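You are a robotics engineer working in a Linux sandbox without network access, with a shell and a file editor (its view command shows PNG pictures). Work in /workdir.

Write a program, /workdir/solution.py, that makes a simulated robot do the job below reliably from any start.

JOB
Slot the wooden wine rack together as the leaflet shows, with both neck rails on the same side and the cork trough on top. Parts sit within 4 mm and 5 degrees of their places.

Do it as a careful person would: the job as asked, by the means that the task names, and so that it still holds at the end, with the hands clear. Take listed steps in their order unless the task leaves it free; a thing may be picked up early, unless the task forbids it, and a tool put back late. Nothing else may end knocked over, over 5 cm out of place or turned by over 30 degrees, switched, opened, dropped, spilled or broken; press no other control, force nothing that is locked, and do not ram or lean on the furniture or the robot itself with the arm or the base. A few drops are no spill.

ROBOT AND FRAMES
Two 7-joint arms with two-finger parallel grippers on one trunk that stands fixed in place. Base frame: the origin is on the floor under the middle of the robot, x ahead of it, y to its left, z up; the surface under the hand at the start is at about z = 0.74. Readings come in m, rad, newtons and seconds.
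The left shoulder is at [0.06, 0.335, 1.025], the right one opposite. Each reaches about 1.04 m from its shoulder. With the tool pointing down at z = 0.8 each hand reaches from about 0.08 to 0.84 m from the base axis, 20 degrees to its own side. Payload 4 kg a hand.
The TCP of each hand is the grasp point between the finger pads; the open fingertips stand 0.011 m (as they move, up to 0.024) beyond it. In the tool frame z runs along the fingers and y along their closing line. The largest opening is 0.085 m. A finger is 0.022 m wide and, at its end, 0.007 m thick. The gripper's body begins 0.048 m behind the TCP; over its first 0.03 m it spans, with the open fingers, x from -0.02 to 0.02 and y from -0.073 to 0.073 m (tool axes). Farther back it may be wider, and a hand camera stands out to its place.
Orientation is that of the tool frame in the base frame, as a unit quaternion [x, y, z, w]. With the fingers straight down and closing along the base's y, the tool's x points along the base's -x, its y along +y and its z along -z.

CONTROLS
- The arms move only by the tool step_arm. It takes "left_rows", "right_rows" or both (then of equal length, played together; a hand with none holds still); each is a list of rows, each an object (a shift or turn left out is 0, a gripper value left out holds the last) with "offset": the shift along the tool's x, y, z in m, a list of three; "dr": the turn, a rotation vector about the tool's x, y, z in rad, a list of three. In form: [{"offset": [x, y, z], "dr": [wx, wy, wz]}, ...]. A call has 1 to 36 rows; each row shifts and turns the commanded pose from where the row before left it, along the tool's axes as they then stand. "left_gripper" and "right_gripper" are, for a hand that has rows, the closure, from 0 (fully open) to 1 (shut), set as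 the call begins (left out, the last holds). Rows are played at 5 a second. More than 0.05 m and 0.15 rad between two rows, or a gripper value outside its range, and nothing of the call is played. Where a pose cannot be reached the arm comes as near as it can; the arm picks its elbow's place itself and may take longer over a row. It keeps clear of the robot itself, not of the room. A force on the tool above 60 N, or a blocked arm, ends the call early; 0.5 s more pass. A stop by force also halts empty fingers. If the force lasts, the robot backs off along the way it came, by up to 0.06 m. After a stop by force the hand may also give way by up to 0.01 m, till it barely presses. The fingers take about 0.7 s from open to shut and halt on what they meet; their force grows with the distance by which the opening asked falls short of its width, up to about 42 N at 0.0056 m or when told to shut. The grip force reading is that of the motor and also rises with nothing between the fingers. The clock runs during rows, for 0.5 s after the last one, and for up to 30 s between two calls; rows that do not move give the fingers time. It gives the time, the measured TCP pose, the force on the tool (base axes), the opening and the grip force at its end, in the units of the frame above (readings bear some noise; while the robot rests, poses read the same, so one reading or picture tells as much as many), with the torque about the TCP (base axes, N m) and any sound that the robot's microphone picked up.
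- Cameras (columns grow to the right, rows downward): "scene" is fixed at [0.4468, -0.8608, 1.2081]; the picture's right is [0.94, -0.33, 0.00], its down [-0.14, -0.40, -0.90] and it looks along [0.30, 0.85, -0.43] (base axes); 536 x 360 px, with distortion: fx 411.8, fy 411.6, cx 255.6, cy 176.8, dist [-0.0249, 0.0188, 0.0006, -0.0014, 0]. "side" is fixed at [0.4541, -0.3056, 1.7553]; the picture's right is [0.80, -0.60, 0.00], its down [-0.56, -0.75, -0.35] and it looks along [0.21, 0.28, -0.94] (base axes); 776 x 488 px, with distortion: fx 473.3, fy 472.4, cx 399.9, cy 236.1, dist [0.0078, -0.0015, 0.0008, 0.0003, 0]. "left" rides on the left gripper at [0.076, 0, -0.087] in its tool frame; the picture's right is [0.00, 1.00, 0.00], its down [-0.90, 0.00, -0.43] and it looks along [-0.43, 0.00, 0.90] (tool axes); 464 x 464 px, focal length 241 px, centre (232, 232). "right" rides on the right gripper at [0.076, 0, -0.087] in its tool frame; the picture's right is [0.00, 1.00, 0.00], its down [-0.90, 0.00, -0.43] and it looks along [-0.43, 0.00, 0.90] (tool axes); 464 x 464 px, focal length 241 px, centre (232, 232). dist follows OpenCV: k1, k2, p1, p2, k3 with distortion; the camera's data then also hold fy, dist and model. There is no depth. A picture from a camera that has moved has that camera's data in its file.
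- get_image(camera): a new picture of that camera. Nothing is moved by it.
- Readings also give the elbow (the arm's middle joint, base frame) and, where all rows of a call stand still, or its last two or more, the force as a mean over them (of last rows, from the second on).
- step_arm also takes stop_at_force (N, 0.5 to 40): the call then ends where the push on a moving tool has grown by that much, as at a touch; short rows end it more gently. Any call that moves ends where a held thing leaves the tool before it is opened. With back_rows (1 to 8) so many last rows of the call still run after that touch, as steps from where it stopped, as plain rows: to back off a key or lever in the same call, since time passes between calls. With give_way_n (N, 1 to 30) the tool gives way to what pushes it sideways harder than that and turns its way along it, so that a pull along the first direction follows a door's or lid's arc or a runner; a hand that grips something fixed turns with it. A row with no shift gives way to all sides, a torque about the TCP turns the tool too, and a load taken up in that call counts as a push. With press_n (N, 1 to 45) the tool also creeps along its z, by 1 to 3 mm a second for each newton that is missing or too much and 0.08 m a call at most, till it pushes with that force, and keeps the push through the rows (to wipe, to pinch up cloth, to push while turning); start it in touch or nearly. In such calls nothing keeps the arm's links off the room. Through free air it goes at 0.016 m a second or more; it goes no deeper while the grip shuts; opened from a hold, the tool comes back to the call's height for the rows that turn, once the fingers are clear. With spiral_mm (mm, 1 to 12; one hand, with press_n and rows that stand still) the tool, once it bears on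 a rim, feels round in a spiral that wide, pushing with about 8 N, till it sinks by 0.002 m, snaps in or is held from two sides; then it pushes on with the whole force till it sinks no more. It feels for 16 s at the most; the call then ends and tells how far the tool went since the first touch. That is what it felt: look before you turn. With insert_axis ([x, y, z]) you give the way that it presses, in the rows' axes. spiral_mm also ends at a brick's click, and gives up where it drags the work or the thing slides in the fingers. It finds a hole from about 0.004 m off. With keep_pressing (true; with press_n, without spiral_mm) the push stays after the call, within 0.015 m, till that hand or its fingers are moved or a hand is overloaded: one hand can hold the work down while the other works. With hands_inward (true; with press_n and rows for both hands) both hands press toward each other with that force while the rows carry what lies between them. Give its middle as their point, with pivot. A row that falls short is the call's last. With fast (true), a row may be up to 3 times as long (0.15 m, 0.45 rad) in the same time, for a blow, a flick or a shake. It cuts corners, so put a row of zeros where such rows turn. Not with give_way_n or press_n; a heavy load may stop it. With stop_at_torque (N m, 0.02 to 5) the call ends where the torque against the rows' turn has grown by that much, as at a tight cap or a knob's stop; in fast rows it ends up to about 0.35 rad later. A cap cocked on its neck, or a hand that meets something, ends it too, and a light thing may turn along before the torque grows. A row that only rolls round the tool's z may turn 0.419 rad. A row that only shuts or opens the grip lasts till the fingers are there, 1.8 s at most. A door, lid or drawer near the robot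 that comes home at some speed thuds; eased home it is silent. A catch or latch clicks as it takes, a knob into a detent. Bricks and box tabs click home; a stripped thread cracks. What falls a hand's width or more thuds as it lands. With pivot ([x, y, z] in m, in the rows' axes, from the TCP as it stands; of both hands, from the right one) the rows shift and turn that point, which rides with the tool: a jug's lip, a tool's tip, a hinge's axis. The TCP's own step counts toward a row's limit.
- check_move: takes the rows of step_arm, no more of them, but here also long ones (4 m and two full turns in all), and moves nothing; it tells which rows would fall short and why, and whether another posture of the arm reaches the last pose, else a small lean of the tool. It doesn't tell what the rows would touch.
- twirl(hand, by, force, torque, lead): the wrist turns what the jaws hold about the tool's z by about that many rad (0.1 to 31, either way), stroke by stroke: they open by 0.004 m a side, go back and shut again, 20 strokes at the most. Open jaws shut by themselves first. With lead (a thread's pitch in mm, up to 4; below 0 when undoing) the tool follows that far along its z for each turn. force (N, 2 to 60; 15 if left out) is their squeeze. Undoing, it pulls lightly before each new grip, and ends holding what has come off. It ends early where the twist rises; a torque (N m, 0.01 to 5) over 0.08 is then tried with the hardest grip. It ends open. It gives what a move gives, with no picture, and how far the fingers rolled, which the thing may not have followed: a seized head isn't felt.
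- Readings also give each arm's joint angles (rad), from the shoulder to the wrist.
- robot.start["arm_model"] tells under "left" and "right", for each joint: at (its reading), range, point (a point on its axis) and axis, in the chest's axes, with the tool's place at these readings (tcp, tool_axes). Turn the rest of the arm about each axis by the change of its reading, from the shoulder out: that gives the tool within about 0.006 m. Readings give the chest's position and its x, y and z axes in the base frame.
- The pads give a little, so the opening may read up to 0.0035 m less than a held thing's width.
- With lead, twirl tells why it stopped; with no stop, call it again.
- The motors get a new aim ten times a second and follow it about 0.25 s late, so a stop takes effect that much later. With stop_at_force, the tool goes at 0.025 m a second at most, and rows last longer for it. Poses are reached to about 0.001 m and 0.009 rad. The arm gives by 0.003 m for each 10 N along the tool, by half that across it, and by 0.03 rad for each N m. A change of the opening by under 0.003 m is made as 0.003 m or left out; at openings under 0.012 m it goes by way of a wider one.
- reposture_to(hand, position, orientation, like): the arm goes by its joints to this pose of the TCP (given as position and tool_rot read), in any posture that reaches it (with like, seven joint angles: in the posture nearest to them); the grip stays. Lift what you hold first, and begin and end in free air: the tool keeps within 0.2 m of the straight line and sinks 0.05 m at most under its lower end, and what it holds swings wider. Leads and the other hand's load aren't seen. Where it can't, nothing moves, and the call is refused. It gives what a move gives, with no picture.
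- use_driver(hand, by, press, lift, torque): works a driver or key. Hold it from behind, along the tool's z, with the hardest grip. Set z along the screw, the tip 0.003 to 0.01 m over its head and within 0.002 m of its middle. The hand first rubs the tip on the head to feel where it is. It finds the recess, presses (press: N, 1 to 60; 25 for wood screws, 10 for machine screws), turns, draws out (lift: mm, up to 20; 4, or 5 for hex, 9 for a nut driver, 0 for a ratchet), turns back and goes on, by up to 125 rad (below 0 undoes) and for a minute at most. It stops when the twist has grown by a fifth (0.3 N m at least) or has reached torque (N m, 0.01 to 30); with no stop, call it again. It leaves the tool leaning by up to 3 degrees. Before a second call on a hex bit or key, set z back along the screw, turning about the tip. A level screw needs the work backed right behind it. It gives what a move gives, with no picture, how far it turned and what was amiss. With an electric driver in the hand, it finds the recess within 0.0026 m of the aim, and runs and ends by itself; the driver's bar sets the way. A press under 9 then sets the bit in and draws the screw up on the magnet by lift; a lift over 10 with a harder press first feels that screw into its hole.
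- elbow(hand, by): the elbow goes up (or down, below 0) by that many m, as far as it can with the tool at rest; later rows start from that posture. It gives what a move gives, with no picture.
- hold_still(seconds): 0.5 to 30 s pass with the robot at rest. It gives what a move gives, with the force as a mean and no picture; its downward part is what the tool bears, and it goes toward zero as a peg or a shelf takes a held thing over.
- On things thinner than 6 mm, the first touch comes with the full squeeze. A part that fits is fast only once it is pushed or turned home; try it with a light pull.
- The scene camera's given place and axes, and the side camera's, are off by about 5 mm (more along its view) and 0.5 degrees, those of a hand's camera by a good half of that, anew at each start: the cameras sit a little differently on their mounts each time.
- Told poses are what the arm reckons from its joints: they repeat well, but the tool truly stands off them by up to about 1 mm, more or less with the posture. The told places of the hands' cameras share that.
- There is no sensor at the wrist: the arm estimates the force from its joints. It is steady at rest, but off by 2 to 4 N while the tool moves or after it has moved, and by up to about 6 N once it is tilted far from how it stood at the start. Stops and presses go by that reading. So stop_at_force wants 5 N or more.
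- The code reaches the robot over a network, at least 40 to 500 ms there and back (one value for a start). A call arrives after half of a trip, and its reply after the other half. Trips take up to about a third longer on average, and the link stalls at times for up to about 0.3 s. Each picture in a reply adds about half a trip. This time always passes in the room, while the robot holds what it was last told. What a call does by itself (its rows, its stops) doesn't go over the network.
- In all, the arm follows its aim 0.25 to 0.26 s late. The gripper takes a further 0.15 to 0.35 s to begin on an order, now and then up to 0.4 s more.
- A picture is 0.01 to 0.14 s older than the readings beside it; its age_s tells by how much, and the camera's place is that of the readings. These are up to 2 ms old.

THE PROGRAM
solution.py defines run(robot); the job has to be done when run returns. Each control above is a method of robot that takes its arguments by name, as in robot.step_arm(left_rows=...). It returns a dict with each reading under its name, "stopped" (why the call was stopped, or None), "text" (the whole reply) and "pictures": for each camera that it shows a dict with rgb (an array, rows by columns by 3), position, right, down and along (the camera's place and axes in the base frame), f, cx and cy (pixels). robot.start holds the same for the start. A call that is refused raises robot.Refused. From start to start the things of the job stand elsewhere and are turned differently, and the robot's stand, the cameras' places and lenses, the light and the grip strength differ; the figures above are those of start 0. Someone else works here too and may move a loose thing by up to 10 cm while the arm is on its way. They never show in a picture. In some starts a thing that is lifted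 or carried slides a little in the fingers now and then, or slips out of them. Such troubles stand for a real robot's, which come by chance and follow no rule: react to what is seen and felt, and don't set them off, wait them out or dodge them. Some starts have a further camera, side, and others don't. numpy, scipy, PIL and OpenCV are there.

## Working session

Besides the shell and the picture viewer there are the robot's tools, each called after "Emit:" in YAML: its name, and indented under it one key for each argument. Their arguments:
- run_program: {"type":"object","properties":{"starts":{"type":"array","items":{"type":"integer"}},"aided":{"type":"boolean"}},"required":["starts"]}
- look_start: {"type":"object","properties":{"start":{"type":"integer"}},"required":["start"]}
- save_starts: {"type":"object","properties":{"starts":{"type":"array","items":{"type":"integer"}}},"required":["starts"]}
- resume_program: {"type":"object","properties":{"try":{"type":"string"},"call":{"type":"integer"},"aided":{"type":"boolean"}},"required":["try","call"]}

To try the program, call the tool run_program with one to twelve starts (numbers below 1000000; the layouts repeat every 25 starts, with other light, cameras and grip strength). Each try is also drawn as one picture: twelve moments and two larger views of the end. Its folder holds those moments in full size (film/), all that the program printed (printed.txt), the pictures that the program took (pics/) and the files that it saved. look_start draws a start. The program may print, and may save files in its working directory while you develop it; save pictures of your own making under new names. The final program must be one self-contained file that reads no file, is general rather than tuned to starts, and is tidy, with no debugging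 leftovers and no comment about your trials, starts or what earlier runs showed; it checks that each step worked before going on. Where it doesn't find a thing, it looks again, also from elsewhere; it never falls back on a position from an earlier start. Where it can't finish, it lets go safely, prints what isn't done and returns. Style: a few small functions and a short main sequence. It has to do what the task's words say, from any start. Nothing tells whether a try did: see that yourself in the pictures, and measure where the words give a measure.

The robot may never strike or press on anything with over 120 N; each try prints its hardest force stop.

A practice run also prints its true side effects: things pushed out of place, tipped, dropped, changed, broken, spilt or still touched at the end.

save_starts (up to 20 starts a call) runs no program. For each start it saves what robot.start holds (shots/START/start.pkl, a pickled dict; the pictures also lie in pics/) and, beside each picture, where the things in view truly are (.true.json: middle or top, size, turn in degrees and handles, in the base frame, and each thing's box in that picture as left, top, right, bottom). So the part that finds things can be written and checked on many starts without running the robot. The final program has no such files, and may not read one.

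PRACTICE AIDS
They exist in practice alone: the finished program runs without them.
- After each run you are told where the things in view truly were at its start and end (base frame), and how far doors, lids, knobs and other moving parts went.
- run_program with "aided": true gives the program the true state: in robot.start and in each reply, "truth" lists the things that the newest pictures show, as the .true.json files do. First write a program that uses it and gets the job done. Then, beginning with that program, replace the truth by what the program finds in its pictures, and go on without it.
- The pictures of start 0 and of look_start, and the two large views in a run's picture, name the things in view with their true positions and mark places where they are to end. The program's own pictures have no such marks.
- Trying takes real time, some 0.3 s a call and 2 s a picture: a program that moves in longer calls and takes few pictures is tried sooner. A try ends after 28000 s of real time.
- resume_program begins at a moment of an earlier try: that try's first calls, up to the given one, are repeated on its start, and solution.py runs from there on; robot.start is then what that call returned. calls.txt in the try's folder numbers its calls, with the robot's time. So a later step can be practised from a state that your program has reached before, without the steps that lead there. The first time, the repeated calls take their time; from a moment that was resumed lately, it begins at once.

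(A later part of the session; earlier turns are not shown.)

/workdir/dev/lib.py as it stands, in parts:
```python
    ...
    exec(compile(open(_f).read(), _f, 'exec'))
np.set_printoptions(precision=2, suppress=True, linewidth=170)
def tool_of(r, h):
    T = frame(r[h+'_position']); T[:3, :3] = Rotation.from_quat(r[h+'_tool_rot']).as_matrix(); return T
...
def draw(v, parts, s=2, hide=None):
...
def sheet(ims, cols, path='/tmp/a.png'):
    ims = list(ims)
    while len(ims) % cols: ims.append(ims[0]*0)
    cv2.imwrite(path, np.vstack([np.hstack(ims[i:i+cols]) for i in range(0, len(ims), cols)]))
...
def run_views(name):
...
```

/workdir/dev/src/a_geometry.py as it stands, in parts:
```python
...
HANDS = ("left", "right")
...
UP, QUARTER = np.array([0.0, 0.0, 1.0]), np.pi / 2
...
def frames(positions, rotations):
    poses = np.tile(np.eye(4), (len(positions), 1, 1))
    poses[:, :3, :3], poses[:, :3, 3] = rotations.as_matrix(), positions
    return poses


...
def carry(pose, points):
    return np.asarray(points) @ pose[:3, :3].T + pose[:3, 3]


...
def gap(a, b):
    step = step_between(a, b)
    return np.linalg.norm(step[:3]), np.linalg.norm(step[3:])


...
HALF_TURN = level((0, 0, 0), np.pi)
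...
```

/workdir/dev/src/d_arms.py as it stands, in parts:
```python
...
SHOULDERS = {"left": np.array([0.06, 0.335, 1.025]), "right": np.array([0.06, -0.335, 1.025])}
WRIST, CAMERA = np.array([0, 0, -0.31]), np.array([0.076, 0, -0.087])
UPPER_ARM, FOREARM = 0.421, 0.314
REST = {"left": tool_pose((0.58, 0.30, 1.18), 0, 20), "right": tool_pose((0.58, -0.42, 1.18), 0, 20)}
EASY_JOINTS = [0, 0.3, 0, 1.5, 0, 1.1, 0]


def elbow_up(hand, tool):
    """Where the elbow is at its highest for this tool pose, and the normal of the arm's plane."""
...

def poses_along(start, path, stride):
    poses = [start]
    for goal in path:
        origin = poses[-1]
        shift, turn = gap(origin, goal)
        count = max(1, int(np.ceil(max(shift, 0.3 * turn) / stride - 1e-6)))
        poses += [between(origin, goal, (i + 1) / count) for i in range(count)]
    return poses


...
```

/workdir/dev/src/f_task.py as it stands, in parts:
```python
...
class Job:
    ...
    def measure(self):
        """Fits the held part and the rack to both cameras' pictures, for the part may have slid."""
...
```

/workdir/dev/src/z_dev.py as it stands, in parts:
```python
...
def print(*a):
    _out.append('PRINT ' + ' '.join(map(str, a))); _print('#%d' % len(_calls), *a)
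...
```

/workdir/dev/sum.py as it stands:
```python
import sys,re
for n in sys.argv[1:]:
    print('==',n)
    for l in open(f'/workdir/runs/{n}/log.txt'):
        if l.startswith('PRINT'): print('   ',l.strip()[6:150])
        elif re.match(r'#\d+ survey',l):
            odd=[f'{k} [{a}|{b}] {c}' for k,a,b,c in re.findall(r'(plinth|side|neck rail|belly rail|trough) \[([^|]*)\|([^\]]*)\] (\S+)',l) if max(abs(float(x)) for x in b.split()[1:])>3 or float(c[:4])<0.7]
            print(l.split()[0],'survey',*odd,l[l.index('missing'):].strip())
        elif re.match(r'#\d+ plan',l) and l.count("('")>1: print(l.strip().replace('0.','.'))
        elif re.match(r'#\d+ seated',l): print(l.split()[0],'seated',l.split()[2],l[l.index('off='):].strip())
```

```bash
cd /workdir
python3 - <<'EOF'
import pickle,numpy as np
np.set_printoptions(precision=4,suppress=True,linewidth=170)
s,c=pickle.load(open('/workdir/runs/013_start18/calls.pkl','rb'))
print([k for k in s])
for h in ('left','right'):
    m=s['arm_model'][h]
    print(h,{k:v for k,v in m.items() if k!='joints'} if isinstance(m,dict) else '')
    for j in (m['joints'] if isinstance(m,dict) and 'joints' in m else m): print('  ',j)
print({k:v for k,v in s['arm_model'].items() if k not in('left','right')})
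print(s['chest position'],s['chest axes'])
print([ (n,kw,r['text']) for n,kw,r in c if n=='reposture_to'][4])
EOF
for n in 669 845; do grep -B3 -A0 -E "^  $n " runs/013_start18/log.txt | cut -c1-420 | sed 's/hardest.*far: [0-9]*//' ; done; grep -B2 -E "^  497 " runs/013_start20/log.txt | cut -c1-420| sed 's/hardest.*far: [0-9]*//'
```

```text
['stopped', 'text', 'time', 'left_position', 'left_tool_rot', 'left_wrist_force', 'left_wrist_torque', 'left_opening', 'left_finger_force', 'left_joint angles', 'left_elbow', 'right_position', 'right_tool_rot', 'right_wrist_force', 'right_wrist_torque', 'right_opening', 'right_finger_force', 'right_joint angles', 'right_elbow', 'chest position', 'chest axes', 'arm_model']
left {'at': [0.11449, 0.39567, -0.58905, 1.46328, 0.22113, 1.34914, 2.42618], 'range': [[-3.05433, 3.05433], [-2.19911, 2.19911], [-3.05433, 3.05433], [0.03491, 2.53073], [-3.05433, 3.05433], [-2.04204, 2.04204], [-3.05433, 3.05433]], 'point': [[0.06, 0.33, -0.1284], [0.0606, 0.3353, 0.0], [0.1419, 0.3324, 0.1941], [0.2186, 0.3182, 0.3896], [0.3681, 0.1798, 0.3452], [0.446, 0.1118, 0.3219], [0.4458, 0.1117, 0.1544]], 'axis': [[0.0, 0.0, -1.0], [0.1142, 0.9935, 0.0], [0.383, -0.044, 0.9227], [0.6043, 0.7675, -0.2142], [0.7358, -0.6406, -0.2197], [0.6566, 0.7542, -0.0001], [0.0001, -0.0002, -1.0]], 'slides': [False, False, False, False, False, False, False], 'tcp': [0.4459, 0.1116, 0.0124], 'tool_axes': [[-1.0, 0.0009, -0.0001], [0.0009, 1.0, -0.0002], [0.0001, -0.0002, -1.0]]}
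   at
   range
   point
   axis
   slides
   tcp
   tool_axes
right {'at': [-0.45937, 0.56357, -1.15593, 1.43588, 0.51435, 1.46922, 2.45236], 'range': [[-3.05433, 3.05433], [-2.19911, 2.19911], [-3.05433, 3.05433], [0.03491, 2.53073], [-3.05433, 3.05433], [-2.04204, 2.04204], [-3.05433, 3.05433]], 'point': [[0.06, -0.33, -0.1284], [0.0576, -0.3348, 0.0], [0.1555, -0.3904, 0.1778], [0.253, -0.4357, 0.3588], [0.41, -0.2996, 0.3412], [0.4914, -0.2326, 0.3306], [0.4916, -0.2324, 0.1632]], 'axis': [[0.0, 0.0, 1.0], [0.4433, 0.8964, 0.0], [-0.4788, 0.2368, -0.8454], [-0.5148, 0.7043, 0.4888], [-0.7691, -0.6313, 0.0996], [-0.6345, 0.7729, -0.0009], [-0.002, -0.0005, 1.0]], 'slides': [False, False, False, False, False, False, False], 'tcp': [0.4919, -0.2323, 0.0211], 'tool_axes': [[-1.0, 0.0018, -0.002], [0.0018, 1.0, 0.0005], [0.002, 0.0005, -1.0]]}
   at
   range
   point
   axis
   slides
   tcp
   tool_axes
{}
[0.0002, -0.0, 1.025] [[1.0, -0.0004, 0.0], [0.0004, 1.0, 0.0], [0.0, 0.0, 1.0]]
('reposture_to', {'hand': 'left', 'position': [0.58, 0.3, 1.18], 'like': [0, 0.3, 0, 1.5, 0, 1.1, 0], 'orientation': [0.9848077530122081, -1.0632884247878856e-17, 0.17364817766693033, 6.030208312509488e-17]}, 'time: 435.9\nleft_position: [0.58, 0.2994, 1.1798]\nleft_tool_rot: [0.985, 0.0, 0.173, 0.002]\nleft_wrist_force: [-0.6, 1.1, 0.6]\nleft_wrist_torque: [-0.23, -0.16, -0.04]\nleft_opening: 0.0853\nleft_finger_force: 0.1\nleft_joint angles: [0.26, 0.248, 0.274, 1.208, -0.07, 1.347, -0.002]\nleft_elbow: [0.1629, 0.308, 1.4318]\nright_position: [0.6565, -0.2445, 0.978]\nright_tool_rot: [0.976, 0.002, 0.218, 0.002]\nright_wrist_force: [-0.3, -0.1, -0.2]\nright_wrist_torque: [0.1, 0.11, 0.11]\nright_opening: 0.0239\nright_finger_force: 0.1\nright_joint angles: [0.785, 0.616, 0.99, 1.588, -0.709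, 0.817, 0.4]\nright_elbow: [0.2409, -0.161, 1.3651]\nchest position: [0.0002, -0.0, 1.025]\nchest axes: [[1.0, 0.0, 0.0], [0.0, 1.0, 0.0], [0.0, 0.0, 1.0]]\nhardest press of base, trunk or arm so far: 85 N\nstops so far: 3')
  666 t1369 step l n6 [613.4 238.2 1164.2|-27.6 -27.6 175.1] F[-0.3, 2.5, -0.4] o85.3 g0 e[0.18, 0.32, 1.43] j[-0.4, 1.2, 0.6]
  667 t1371 step l n6 [646.1 175.5 1149.8|-57.2 -36.4 174.5] F[0.6, 2.4, -2.3] o85.3 g0 e[0.26, 0.35, 1.4] j[-0.6, 1.3, 1.1]
  668 t1373 step l n6 [678.6 113.3 1134.2|-90.2 -44.0 179.9] F[-0.5, 0.5, -2.5] o85.3 g0 e[0.37, 0.35, 1.31] j[-0.6, 1.6, 1.4]
  669 t1379 step r n26 [681.6 -203.2 1101.1|-19.0 -25.0 179.7] F[0.4, -0.5, 0.3] o49.9 g39 e[0.35, -0.06, 1.17] j[1.6, -1.9, -3.1]right hand out of reach, approached as far as the arm can: row 20 (row 20: joint 7 at its end (1 is at the shoulder); short by 0.014 m and 0.035 rad)  N s
  842 t1780 step l n6 [613.3 237.3 1164.9|-27.3 -27.3 174.8] F[0.6, 0.6, -1.6] o85.3 g0 e[0.19, 0.33, 1.43] j[-0.4, 1.2, 0.6]
  843 t1782 step l n6 [646.3 175.1 1149.9|-56.8 -36.3 174.4] F[-0.5, -0.5, -1.7] o85.3 g0 e[0.26, 0.34, 1.4] j[-0.6, 1.3, 1.1]
  844 t1784 step l n6 [678.5 113.1 1135.0|-90.1 -43.9 179.9] F[0.4, 0.5, -1.3] o85.3 g0 e[0.37, 0.35, 1.31] j[-0.6, 1.6, 1.4]
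  845 t1790 step r n26 [686.1 -217.8 1089.5|-18.4 -20.1 179.9] F[0.6, 0.1, 0.7] o49.9 g40 e[0.36, -0.08, 1.19] j[1.6, -1.9, -3.1]right hand out of reach, approached as far as the arm can: row 20 (row 20: joint 7 at its end (1 is at the shoulder); short by 0.028 m and 0.035 rad)  N s
#495 plan moves=[('right', [-0.065, 0.013, 0.065, 1.584, -1.584, 0.914]), ('left', [0.096, -0.0, 0.043, -0.0, -2.094, -0.0]), ('right', [-0.005, 0.0, 0.034, 2.996, -0.0, 0.945])]
  496 t878 step r n6 [583.9 -380.8 1098.9|-29.2 -24.8 177.1] F[0.9, -0.5, -0.1] o84.8 g0 e[0.22, -0.13, 1.36] j[2.5, -1.2, -3.1]
  497 t880 step r n6 [585.5 -355.2 1043.5|-49.8 -28.4 176.8] F[0.4, 0.9, -0.7] o84.8 g0 e[0.4, -0.08, 1.06] j[1.7, -2.1, -3.1]right hand out of reach, approached as far as the arm can: row 4 (row 4: joint 6, 7 at its end (1 is at the shoulder); short by 0.011 m and 0.07 rad)  N s
```

```bash
cd /workdir; awk '/^#504 plan/{f=1} f{print} /#579 seated/{exit}' runs/013_start18/log.txt | sed 's/hardest.*far: [0-9]*//' | grep -vE 'step . n[1-9] .*o(85|4[0-9])' | cut -c1-200 | head -60
```

```text
#504 plan moves=[('right', [0.082, 0.0, -0.048, -0.0, 0.349, 0.0]), ('left', [0.096, -0.0, 0.043, -0.0, -2.094, -0.0]), ('right', [-0.0, 0.0, 0.035, 3.067, -0.0, 0.68])]
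  505 t1057 step r n6 [745.9 -238.6 1082.8|27.8 -26.4 -173.8] F[0.6, -0.5, 1.3] o24.5 g0 e[0.34, -0.24, 1.32] j[-1.0, 1.5, 0.8]
  506 t1060 step r n10 [748.2 -311.6 918.1|-1.2 -16.9 -173.4] F[1.0, 0.8, 0.8] o24.5 g0 e[0.38, -0.2, 1.26] j[-1.0, 1.2, 0.6]
#507 confirm side [684.1 -299.9 807.5|0.9 2.7 -174.0] 0.73(104)
#507 confirm side [684.6 -299.4 810.9|0.4 2.8 -174.1] 0.85(104)
  508 t1062 step r n3 [755.7 -308.3 896.8|-1.7 -17.0 -173.5] F[0.4, 0.2, 1.2] o24.5 g0 e[0.39, -0.2, 1.25] j[-1.0, 1.2, 0.5]
  509 t1065 step r n10 [769.0 -303.7 854.0|-1.5 -17.3 -173.7] F[0.3, -0.4, 1.5] o24.5 g0 e[0.4, -0.2, 1.23] j[-1.1, 1.1, 0.6]
  510 t1066 step r n1 [769.0 -304.1 854.2|-1.5 -17.4 -173.9] F[0.2, -1.2, 1.6] o12.1 g40 e[0.4, -0.2, 1.23] j[-1.1, 1.1, 0.6]
  511 t1068 step l n6 [590.5 134.2 1128.3|-14.2 -31.7 178.2] F[1.2, 0.7, -0.7] o84.9 g0 e[0.13, 0.25, 1.43] j[-0.2, 0.9, 0.1]
  512 t1070 step l n6 [579.7 300.1 1179.3|0.1 -19.9 -179.9] F[0.5, 1.3, 0.5] o84.9 g0 e[0.16, 0.26, 1.43] j[-0.3, 1.4, 0.1]
  513 t1073 step r n8 [719.0 -293.6 966.5|20.1 -34.9 -177.1] F[1.4, 2.2, -1.4] o12.1 g40 e[0.31, -0.22, 1.34] j[-1.2, 0.9, 1.3]
  514 t1075 step r n6 [669.6 -283.9 1033.8|51.0 -49.9 167.8] F[-0.1, -0.7, -1.6] o12.1 g39 e[0.25, -0.28, 1.4] j[-1.5, 1.0, 2.0]
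  515 t1077 step r n6 [619.2 -274.2 1100.1|94.8 -55.3 138.8] F[1.0, -0.1, 0.5] o12.1 g40 e[0.23, -0.32, 1.41] j[-1.5, 1.3, 2.5]
  516 t1079 step r n6 [569.1 -263.9 1166.5|135.9 -46.8 112.8] F[0.9, 0.8, -0.9] o12.1 g40 e[0.23, -0.34, 1.41] j[-1.5, 1.7, 2.9]
  517 t1081 step l n5 [589.8 199.5 1174.1|11.5 -5.9 161.8] F[0.0, 2.0, -0.6] o84.9 g0 e[0.24, 0.25, 1.4] j[-0.6, 1.7, -0.1]
  518 t1083 step l n5 [600.4 100.3 1168.6|18.1 11.3 146.4] F[0.4, -0.4, -0.6] o84.9 g0 e[0.29, 0.25, 1.37] j[-1.0, 1.8, -0.4]
  519 t1084 step l n5 [610.7 -0.3 1163.0|19.9 29.1 131.4] F[-0.5, 0.7, 0.1] o84.9 g0 e[0.31, 0.24, 1.35] j[-1.3, 1.6, -0.6]
  520 t1086 step l n5 [620.3 -99.9 1156.6|15.5 47.2 112.9] F[0.9, 1.4, -0.8] o84.9 g0 e[0.33, 0.22, 1.33] j[-1.6, 1.5, -0.6]
#523 measure side [623.2 -288.6 1094.0|115.0 -38.4 126.7] 0.85(94)/0.88(294) plinth [676.9 -77.1 765.3|60.0 0.2 -0.0] 0.86(158)/0.00(0) held=[3.9, -0.1, 4.9, -6.3, 50.2, 3.0]
  524 t1090 step r n3 [569.4 -265.8 1167.0|132.5 -45.7 115.0] F[-0.4, 1.2, 0.0] o12.1 g40 e[0.22, -0.34, 1.41] j[-1.4, 1.6, 2.9]
#526 measure side [622.6 -294.0 1094.1|112.6 -36.8 128.1] 0.86(95)/0.91(278) plinth [676.8 -77.1 765.0|60.1 0.2 -0.0] 0.86(195)/0.00(0) held=[-0.0, -0.2, 0.6, 3.9, 1.2, -0.9]
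  527 t1093 step r n2 [569.6 -265.5 1166.9|132.5 -45.7 115.1] F[-0.6, 1.2, -0.3] o12.1 g40 e[0.22, -0.34, 1.41] j[-1.4, 1.6, 2.9]
  529 t1098 step l n11 [617.7 -195.3 1130.3|15.8 46.7 113.5] F[0.5, 1.2, -0.5] o43.7 g0 e[0.33, 0.18, 1.3] j[-1.6, 1.3, -0.6]
  530 t1100 step l n1 [617.9 -195.2 1130.8|15.8 46.7 113.5] F[1.2, 1.0, -0.1] o12.1 g40 e[0.33, 0.18, 1.3] j[-1.6, 1.3, -0.6]
  531 t1101 step r n1 [569.5 -265.5 1166.9|132.5 -45.7 115.1] F[-0.9, 1.1, 1.2] o23.6 g0 e[0.22, -0.34, 1.41] j[-1.4, 1.6, 2.9]
  532 t1103 step r n5 [537.1 -324.1 1188.4|132.5 -45.7 115.2] F[0.1, 0.9, 1.3] o23.6 g0 e[0.22, -0.36, 1.42] j[-1.4, 1.8, 2.8]
  533 t1105 step r n5 [548.2 -347.9 1186.8|94.3 -52.4 137.5] F[-0.7, 0.9, 0.9] o23.6 g0 e[0.14, -0.34, 1.44] j[-1.3, 1.4, 2.4]
  534 t1107 step r n5 [558.8 -371.3 1184.0|53.8 -48.1 162.2] F[-0.6, 0.8, 1.8] o23.6 g0 e[0.09, -0.33, 1.44] j[-0.9, 1.1, 1.7]
  535 t1109 step r n5 [568.5 -395.9 1182.4|23.2 -35.8 175.9] F[0.1, 0.0, 0.9] o23.6 g0 e[0.11, -0.32, 1.44] j[-0.5, 1.1, 0.9]
  536 t1110 step r n5 [580.0 -419.9 1179.7|0.0 -20.1 179.8] F[0.4, 0.2, 0.2] o23.6 g0 e[0.19, -0.29, 1.42] j[-0.4, 1.4, 0.5]
  537 t1112 step r n2 [579.9 -419.8 1179.5|0.1 -20.1 179.9] F[0.5, 0.2, 0.0] o23.6 g0 e[0.19, -0.29, 1.42] j[-0.4, 1.4, 0.5]
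  538 t1114 step l n7 [615.1 -190.6 1140.1|6.5 19.6 114.3] F[-0.6, 1.2, -2.1] o12.1 g40 e[0.32, 0.17, 1.31] j[-1.5, 1.3, -0.3]
  539 t1117 step l n7 [614.4 -184.5 1149.8|-3.2 -7.3 119.3] F[0.7, 1.3, -2.6] o12.1 g40 e[0.31, 0.17, 1.32] j[-1.4, 1.3, 0.1]
  540 t1119 step l n7 [612.7 -180.5 1159.5|-17.2 -32.3 130.8] F[-0.1, 1.6, -2.7] o12.1 g40 e[0.28, 0.17, 1.35] j[-1.3, 1.2, 0.5]
  541 t1121 step l n7 [610.9 -175.3 1168.5|-44.5 -52.4 155.4] F[0.3, 0.6, -2.6] o12.1 g40 e[0.24, 0.17, 1.37] j[-1.2, 1.1, 1.0]
  542 t1123 step l n7 [608.9 -170.6 1178.5|-94.0 -56.6 -157.2] F[-0.7, 1.0, -1.5] o12.1 g40 e[0.21, 0.18, 1.39] j[-1.2, 0.9, 1.6]
  543 t1126 step l n7 [607.0 -165.6 1187.8|-130.0 -40.4 -123.2] F[0.3, 2.3, -3.0] o12.1 g40 e[0.2, 0.2, 1.4] j[-1.4, 0.7, 2.2]
  544 t1127 step r n5 [577.5 -392.9 1197.0|26.8 -28.0 171.3] F[1.1, -1.7, 0.2] o23.6 g0 e[0.13, -0.31, 1.44] j[-0.4, 1.2, 0.8]
  545 t1129 step r n5 [575.5 -365.9 1213.3|56.2 -31.2 159.3] F[-0.5, 0.0, 0.5] o23.6 g0 e[0.11, -0.32, 1.44] j[-0.5, 1.2, 1.3]
  546 t1131 step r n5 [572.7 -338.6 1229.9|86.1 -28.8 146.3] F[-0.3, 0.3, 1.1] o23.6 g0 e[0.1, -0.33, 1.44] j[-0.7, 1.2, 1.9]
  547 t1133 step r n5 [571.1 -311.9 1246.4|113.1 -21.4 136.9] F[-1.0, -0.8, 0.0] o23.6 g0 e[0.13, -0.33, 1.44] j[-0.9, 1.4, 2.4]
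#550 measure side [643.9 -257.9 1151.5|96.2 -1.9 -39.4] 0.90(250)/0.85(232) plinth [677.3 -77.8 765.0|60.1 0.2 -0.0] 0.00(0)/0.75(239) held=[-1.3, 0.0, 0.8, -2.9, 11.0, 5.0]
  551 t1137 step l n2 [607.9 -164.2 1188.6|-129.2 -40.3 -123.6] F[0.0, 3.0, -2.6] o12.1 g40 e[0.2, 0.2, 1.4] j[-1.4, 0.7, 2.2]
#553 measure side [645.2 -256.5 1151.6|96.7 -2.2 -39.3] 0.92(249)/0.80(230) plinth [677.1 -78.2 764.9|60.1 0.2 -0.0] 1.00(1)/0.74(239) held=[-0.3, 0.3, 0.2, -0.4, -0.4, -2.4]
  554 t1140 step l n2 [607.9 -164.2 1188.6|-129.2 -40.3 -123.6] F[0.0, 3.0, -2.5] o12.1 g40 e[0.2, 0.2, 1.4] j[-1.4, 0.7, 2.2]
  556 t1144 step r n11 [623.2 -260.7 1177.8|113.3 -21.2 137.3] F[0.4, -0.3, 1.1] o43.7 g0 e[0.17, -0.31, 1.43] j[-1.0, 1.2, 2.4]
  557 t1146 step r n1 [623.5 -261.0 1178.3|113.2 -21.2 137.3] F[1.4, 0.1, 2.1] o12.1 g40 e[0.17, -0.31, 1.43] j[-1.0, 1.2, 2.4]
  558 t1148 step l n1 [607.5 -163.7 1189.7|-129.3 -40.3 -123.7] F[0.0, 2.6, -0.4] o23.6 g0 e[0.2, 0.2, 1.4] j[-1.4, 0.7, 2.2]
  559 t1150 step l n5 [578.0 -107.6 1218.7|-129.3 -40.3 -123.7] F[0.1, 1.8, -0.9] o23.6 g0 e[0.16, 0.25, 1.42] j[-1.3, 0.7, 2.2]
  560 t1152 step l n5 [578.7 -5.8 1208.4|-94.2 -46.4 -141.3] F[0.4, 1.2, -0.4] o23.6 g0 e[0.11, 0.28, 1.44] j[-0.9, 0.6, 1.6]
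  561 t1154 step l n5 [579.2 97.0 1199.8|-56.5 -44.2 -162.0] F[-0.6, 1.7, 0.2] o23.6 g0 e[0.09, 0.3, 1.44] j[-0.4, 0.7, 0.8]
  562 t1155 step l n5 [580.3 198.4 1189.6|-25.0 -34.0 -175.3] F[0.8, 1.6, 0.2] o23.6 g0 e[0.1, 0.28, 1.44] j[-0.3, 1.0, 0.4]
  563 t1157 step l n5 [580.1 299.3 1179.7|-0.1 -20.1 -180.0] F[0.1, 1.7, 0.7] o23.6 g0 e[0.17, 0.24, 1.42] j[-0.4, 1.4, 0.2]
  564 t1160 step l n10 [404.1 5.5 1076.0|-10.1 -43.9 -180.0] F[0.4, 0.5, -0.7] o23.6 g0 e[0.06, 0.29, 1.44] j[0.8, 0.8, -1.4]
  566 t1165 step r n6 [607.2 -144.1 1116.1|87.5 -27.5 158.1] F[-0.5, 0.1, 0.4] o12.1 g40 e[0.18, -0.26, 1.42] j[-0.7, 1.1, 1.7]
  567 t1167 step r n6 [590.3 -27.9 1055.0|60.4 -24.9 -179.9] F[-0.6, -0.1, 0.6] o12.1 g40 e[0.22, -0.18, 1.39] j[-0.7, 1.2, 1.0]
#569 measure side [590.2 -26.4 1019.9|60.4 -0.5 -0.1] 0.85(124)/0.88(304) plinth [677.5 -77.4 765.4|60.0 0.2 -0.0] 0.88(232)/0.47(438) held=[0.7, 0.6, -1.0, -2.0, -10.2, 5.2]
  570 t1170 step r n5 [591.8 -27.4 1037.9|59.6 -24.3 -179.6] F[0.4, -0.7, 2.5] o12.1 g40 e[0.22, -0.18, 1.38] j[-0.7, 1.2, 1.1]
#572 measure side [591.4 -26.2 1003.1|59.8 -0.0 0.4] 0.83(122)/0.87(354) plinth [677.8 -77.3 765.5|60.0 0.1 0.0] 0.87(232)/0.44(438) held=[-0.1, -0.1, 0.3, 3.9, -1.6, 0.7]
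#572 above off=[-0.2, -0.1, 27.8, 7.1, -2.4, -1.7]
```

View /workdir/runs/013_start18/film.png

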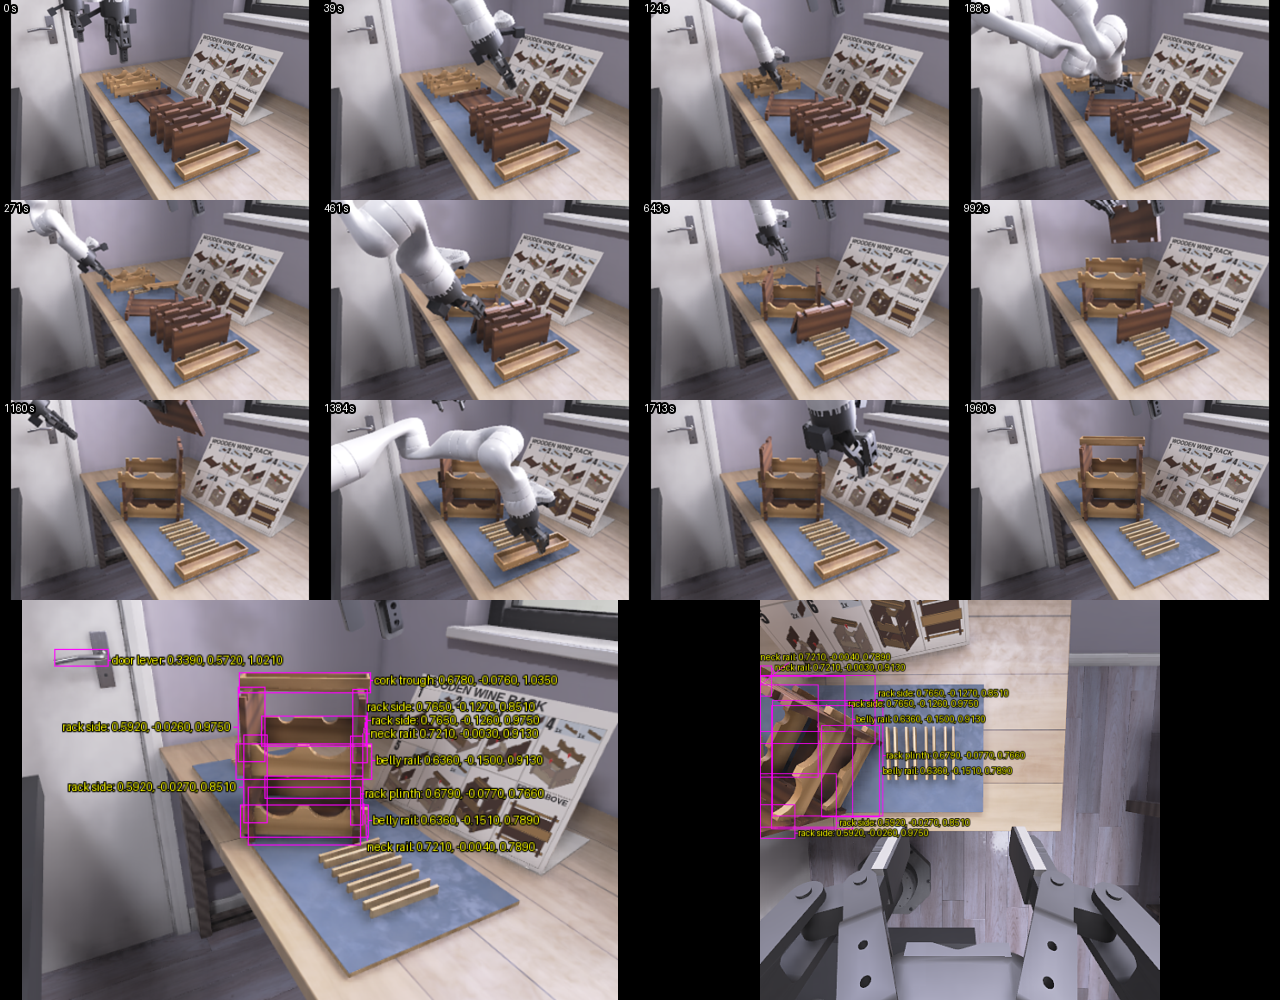

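```bash
cd /workdir; ls runs/013_start18/film; cat > /tmp/e10.py <<'EOF'
exec(open('/workdir/dev/lib.py').read())
V,m=run_views('013_start18')
ks=[k for k in V if 470<k<580]; print(ks)
sheet([draw(V[k],[],1) for k in (522,523,549,550,569,578)],3)
EOF
python3 /tmp/e10.py
```

```text
00_0s.png
01_39s.png
02_124s.png
03_188s.png
04_271s.png
05_461s.png
06_643s.png
07_992s.png
08_1160s.png
09_1384s.png
10_1713s.png
11_1960s.png
[473, 474, 476, 477, 493, 494, 496, 497, 499, 500, 503, 504, 507, 522, 523, 525, 526, 549, 550, 552, 553, 568, 569, 571, 572, 574, 575, 578, 579]
```

View /tmp/a.png

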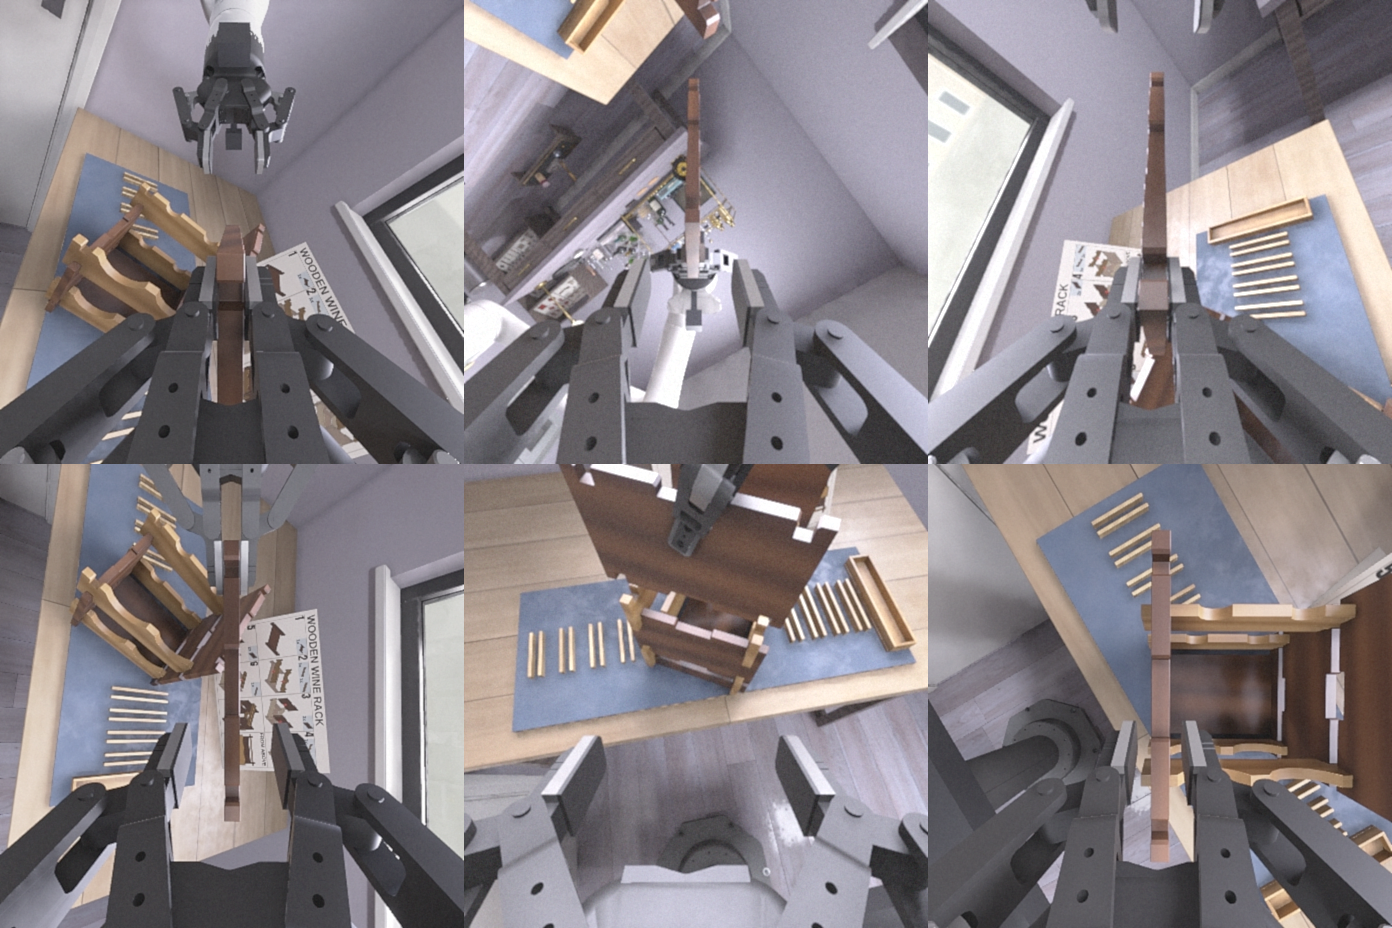

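```bash
cd /workdir; cat > /tmp/e10.py <<'EOF'
exec(open('/workdir/dev/lib.py').read())
V,m=run_views('013_start18')
a=cv2.imread('/workdir/runs/013_start18/film/07_992s.png'); print(a.shape)
h,w=a.shape[:2]
a=cv2.resize(a[0:int(h*.35),int(w*.5):int(w*.9)],(700,420),interpolation=cv2.INTER_CUBIC)
b=cv2.resize(draw(V[569],[],3)[0:600,250:1250],(700,420))
sheet([a,b],2)
EOF
python3 /tmp/e10.py
```

```text
(400, 640, 3)
```

View /tmp/a.png

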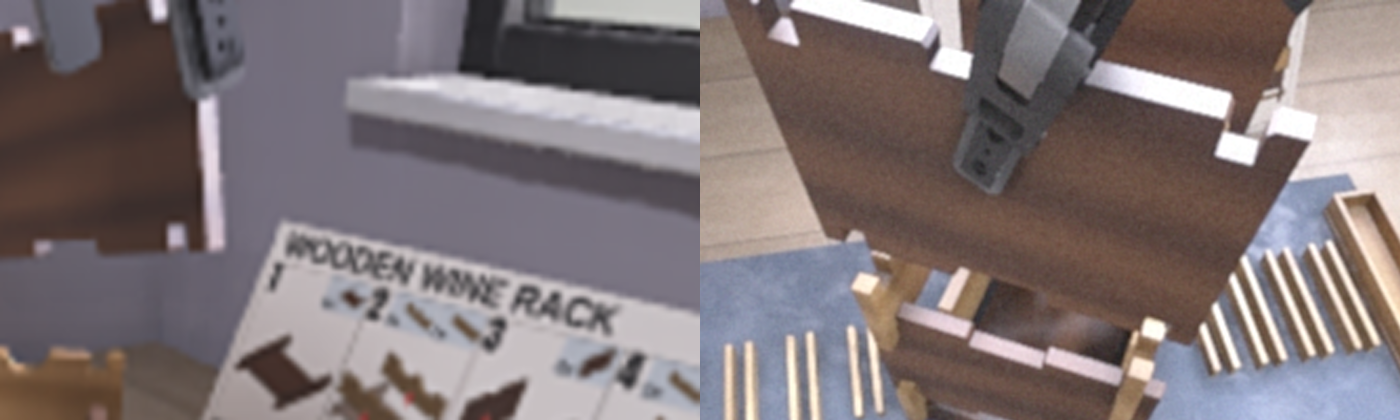

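```bash
cd /workdir; cp -r dev/src dev/src_old3; python3 - <<'EOF'
s=open('dev/src/d_arms.py').read()
s=s.replace('EASY_JOINTS = [0, 0.3, 0, 1.5, 0, 1.1, 0]\n','JOINT_SIGNS = {"left": np.array([-1, 1, 1, 1, 1, 1, 1]), "right": np.array([1, 1, -1, 1, -1, 1, -1])}\n')
s=s.replace('''def poses_along(start''','''def posture(hand, tool, near):
    """The joint angles for a tool pose, with the elbow up and the wrist flipped whichever way is nearer to the given ones."""
    (elbow, across), wrist = elbow_up(hand, tool), carry(tool, WRIST)
    swing = np.arctan2(-across[0], across[1])
    upper, fore = (np.arctan2(link @ np.cross(across, UP), link[2]) for link in (elbow - SHOULDERS[hand], wrist - elbow))
    angles = (Rotation.from_euler("ZY", (swing, fore)).inv() * Rotation.from_matrix((tool @ HALF_TURN)[:3, :3])).as_euler("ZYZ")
    flipped = (angles - np.copysign((np.pi, 0, np.pi), angles)) * (1, -1, 1)
    return min((np.r_[swing, upper, 0, fore - upper, way] * JOINT_SIGNS[hand] for way in (angles, flipped)),
               key=lambda joints: np.linalg.norm(joints - near) + 10 * (np.abs(joints).max() > 2.9))


def swing(hand, start, goal, joints, stride):
    """The postures and tool poses of the arm as it turns its joints evenly, stride rad at a time, from start to goal."""
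    first = posture(hand, start, joints)
    last = posture(hand, goal, 0.2 * first)
    postures = np.linspace(first, last, int(np.abs(last - first).max() / stride) + 2)
    angles = postures * JOINT_SIGNS[hand]
    upper = Rotation.from_euler("ZYZ", angles[:, :3])
    fore = upper * Rotation.from_euler("Y", angles[:, 3:4])
    tool = fore * Rotation.from_euler("ZYZ", angles[:, 4:])
    return postures, frames(SHOULDERS[hand] + upper.apply(UPPER_ARM * UP) + fore.apply(FOREARM * UP) - tool.apply(WRIST), tool) @ HALF_TURN


def poses_along(start''')
open('dev/src/d_arms.py','w').write(s)
EOF
cat > /tmp/e11.py <<'EOF'
exec(open('/workdir/dev/lib.py').read())
s,c=pickle.load(open('/workdir/runs/013_start18/calls.pkl','rb'))
def fk(hand,j):
    angles=np.array([j])*JOINT_SIGNS[hand]
    upper = Rotation.from_euler("ZYZ", angles[:, :3]); fore = upper * Rotation.from_euler("Y", angles[:, 3:4]); tool = fore * Rotation.from_euler("ZYZ", angles[:, 4:])
    return (frames(SHOULDERS[hand] + upper.apply(UPPER_ARM * UP) + fore.apply(FOREARM * UP) - tool.apply(WRIST), tool) @ HALF_TURN)[0]
for h in HANDS:
    E=[];F=[]
    for n,kw,r in c:
        if 'left_position' in r:
            T=tool_of(r,h); j=np.array(r[h+'_joint angles']); E.append(gap(T,fk(h,j))); F.append(gap(T,fk(h,posture(h,T,j))))
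    print(h,np.max(E,0),np.mean(E,0),np.max(F,0)*1e3)
    for i in (33,47,300,520,700):
        r=c[i][2]
        if 'left_position' in r: print(np.array(r[h+'_joint angles']),posture(h,tool_of(r,h),np.array(r[h+'_joint angles'])))
EOF
sed -i 's/precision=2/precision=3/' dev/lib.py; python3 /tmp/e11.py
```

```text
left [0.016 0.005] [0.008 0.002] [0. 0.]
[ 0.66   0.911  0.223  1.267  0.087  0.604 -0.62 ] [ 0.556  0.913  0.     1.248  0.383  0.64  -0.827]
[ 0.525  0.908  0.195  1.37  -0.021  0.555 -0.419] [ 0.43   0.908  0.     1.357  0.269  0.573 -0.64 ]
[ 0.529  0.267  0.658  1.222 -0.194  1.354  0.089] [ 0.085  0.248  0.     1.202  0.03   1.342 -0.089]
[ 0.403  0.754  0.365  1.148 -1.576  1.47  -0.59 ] [ 0.235  0.746  0.     1.131 -1.368  1.301 -0.61 ]
[ 0.232  0.248  0.232  1.206 -0.052  1.347 -0.01 ] [ 0.085  0.251  0.     1.197  0.031  1.347 -0.084]
right [0.02  0.004] [0.009 0.002] [0. 0.]
[ 0.295  0.305  0.778  1.197 -0.363  1.401  0.428] [-0.207  0.265 -0.     1.181 -0.076  1.352  0.209]
[ 0.293  0.305  0.777  1.197 -0.363  1.4    0.428] [-0.207  0.265 -0.     1.181 -0.076  1.352  0.209]
[-0.344  0.951 -0.431  1.021 -0.449  1.176  1.635] [-0.156  0.907 -0.     1.034 -0.804  1.288  1.799]
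[-0.04   0.421  0.634  1.765 -1.468  1.688  2.869] [-0.482  0.377 -0.     1.753 -1.336  1.436  2.828]
[ 0.211  0.284  0.63   1.201 -0.295  1.377  0.382] [-0.201  0.264 -0.     1.185 -0.069  1.348  0.209]
```

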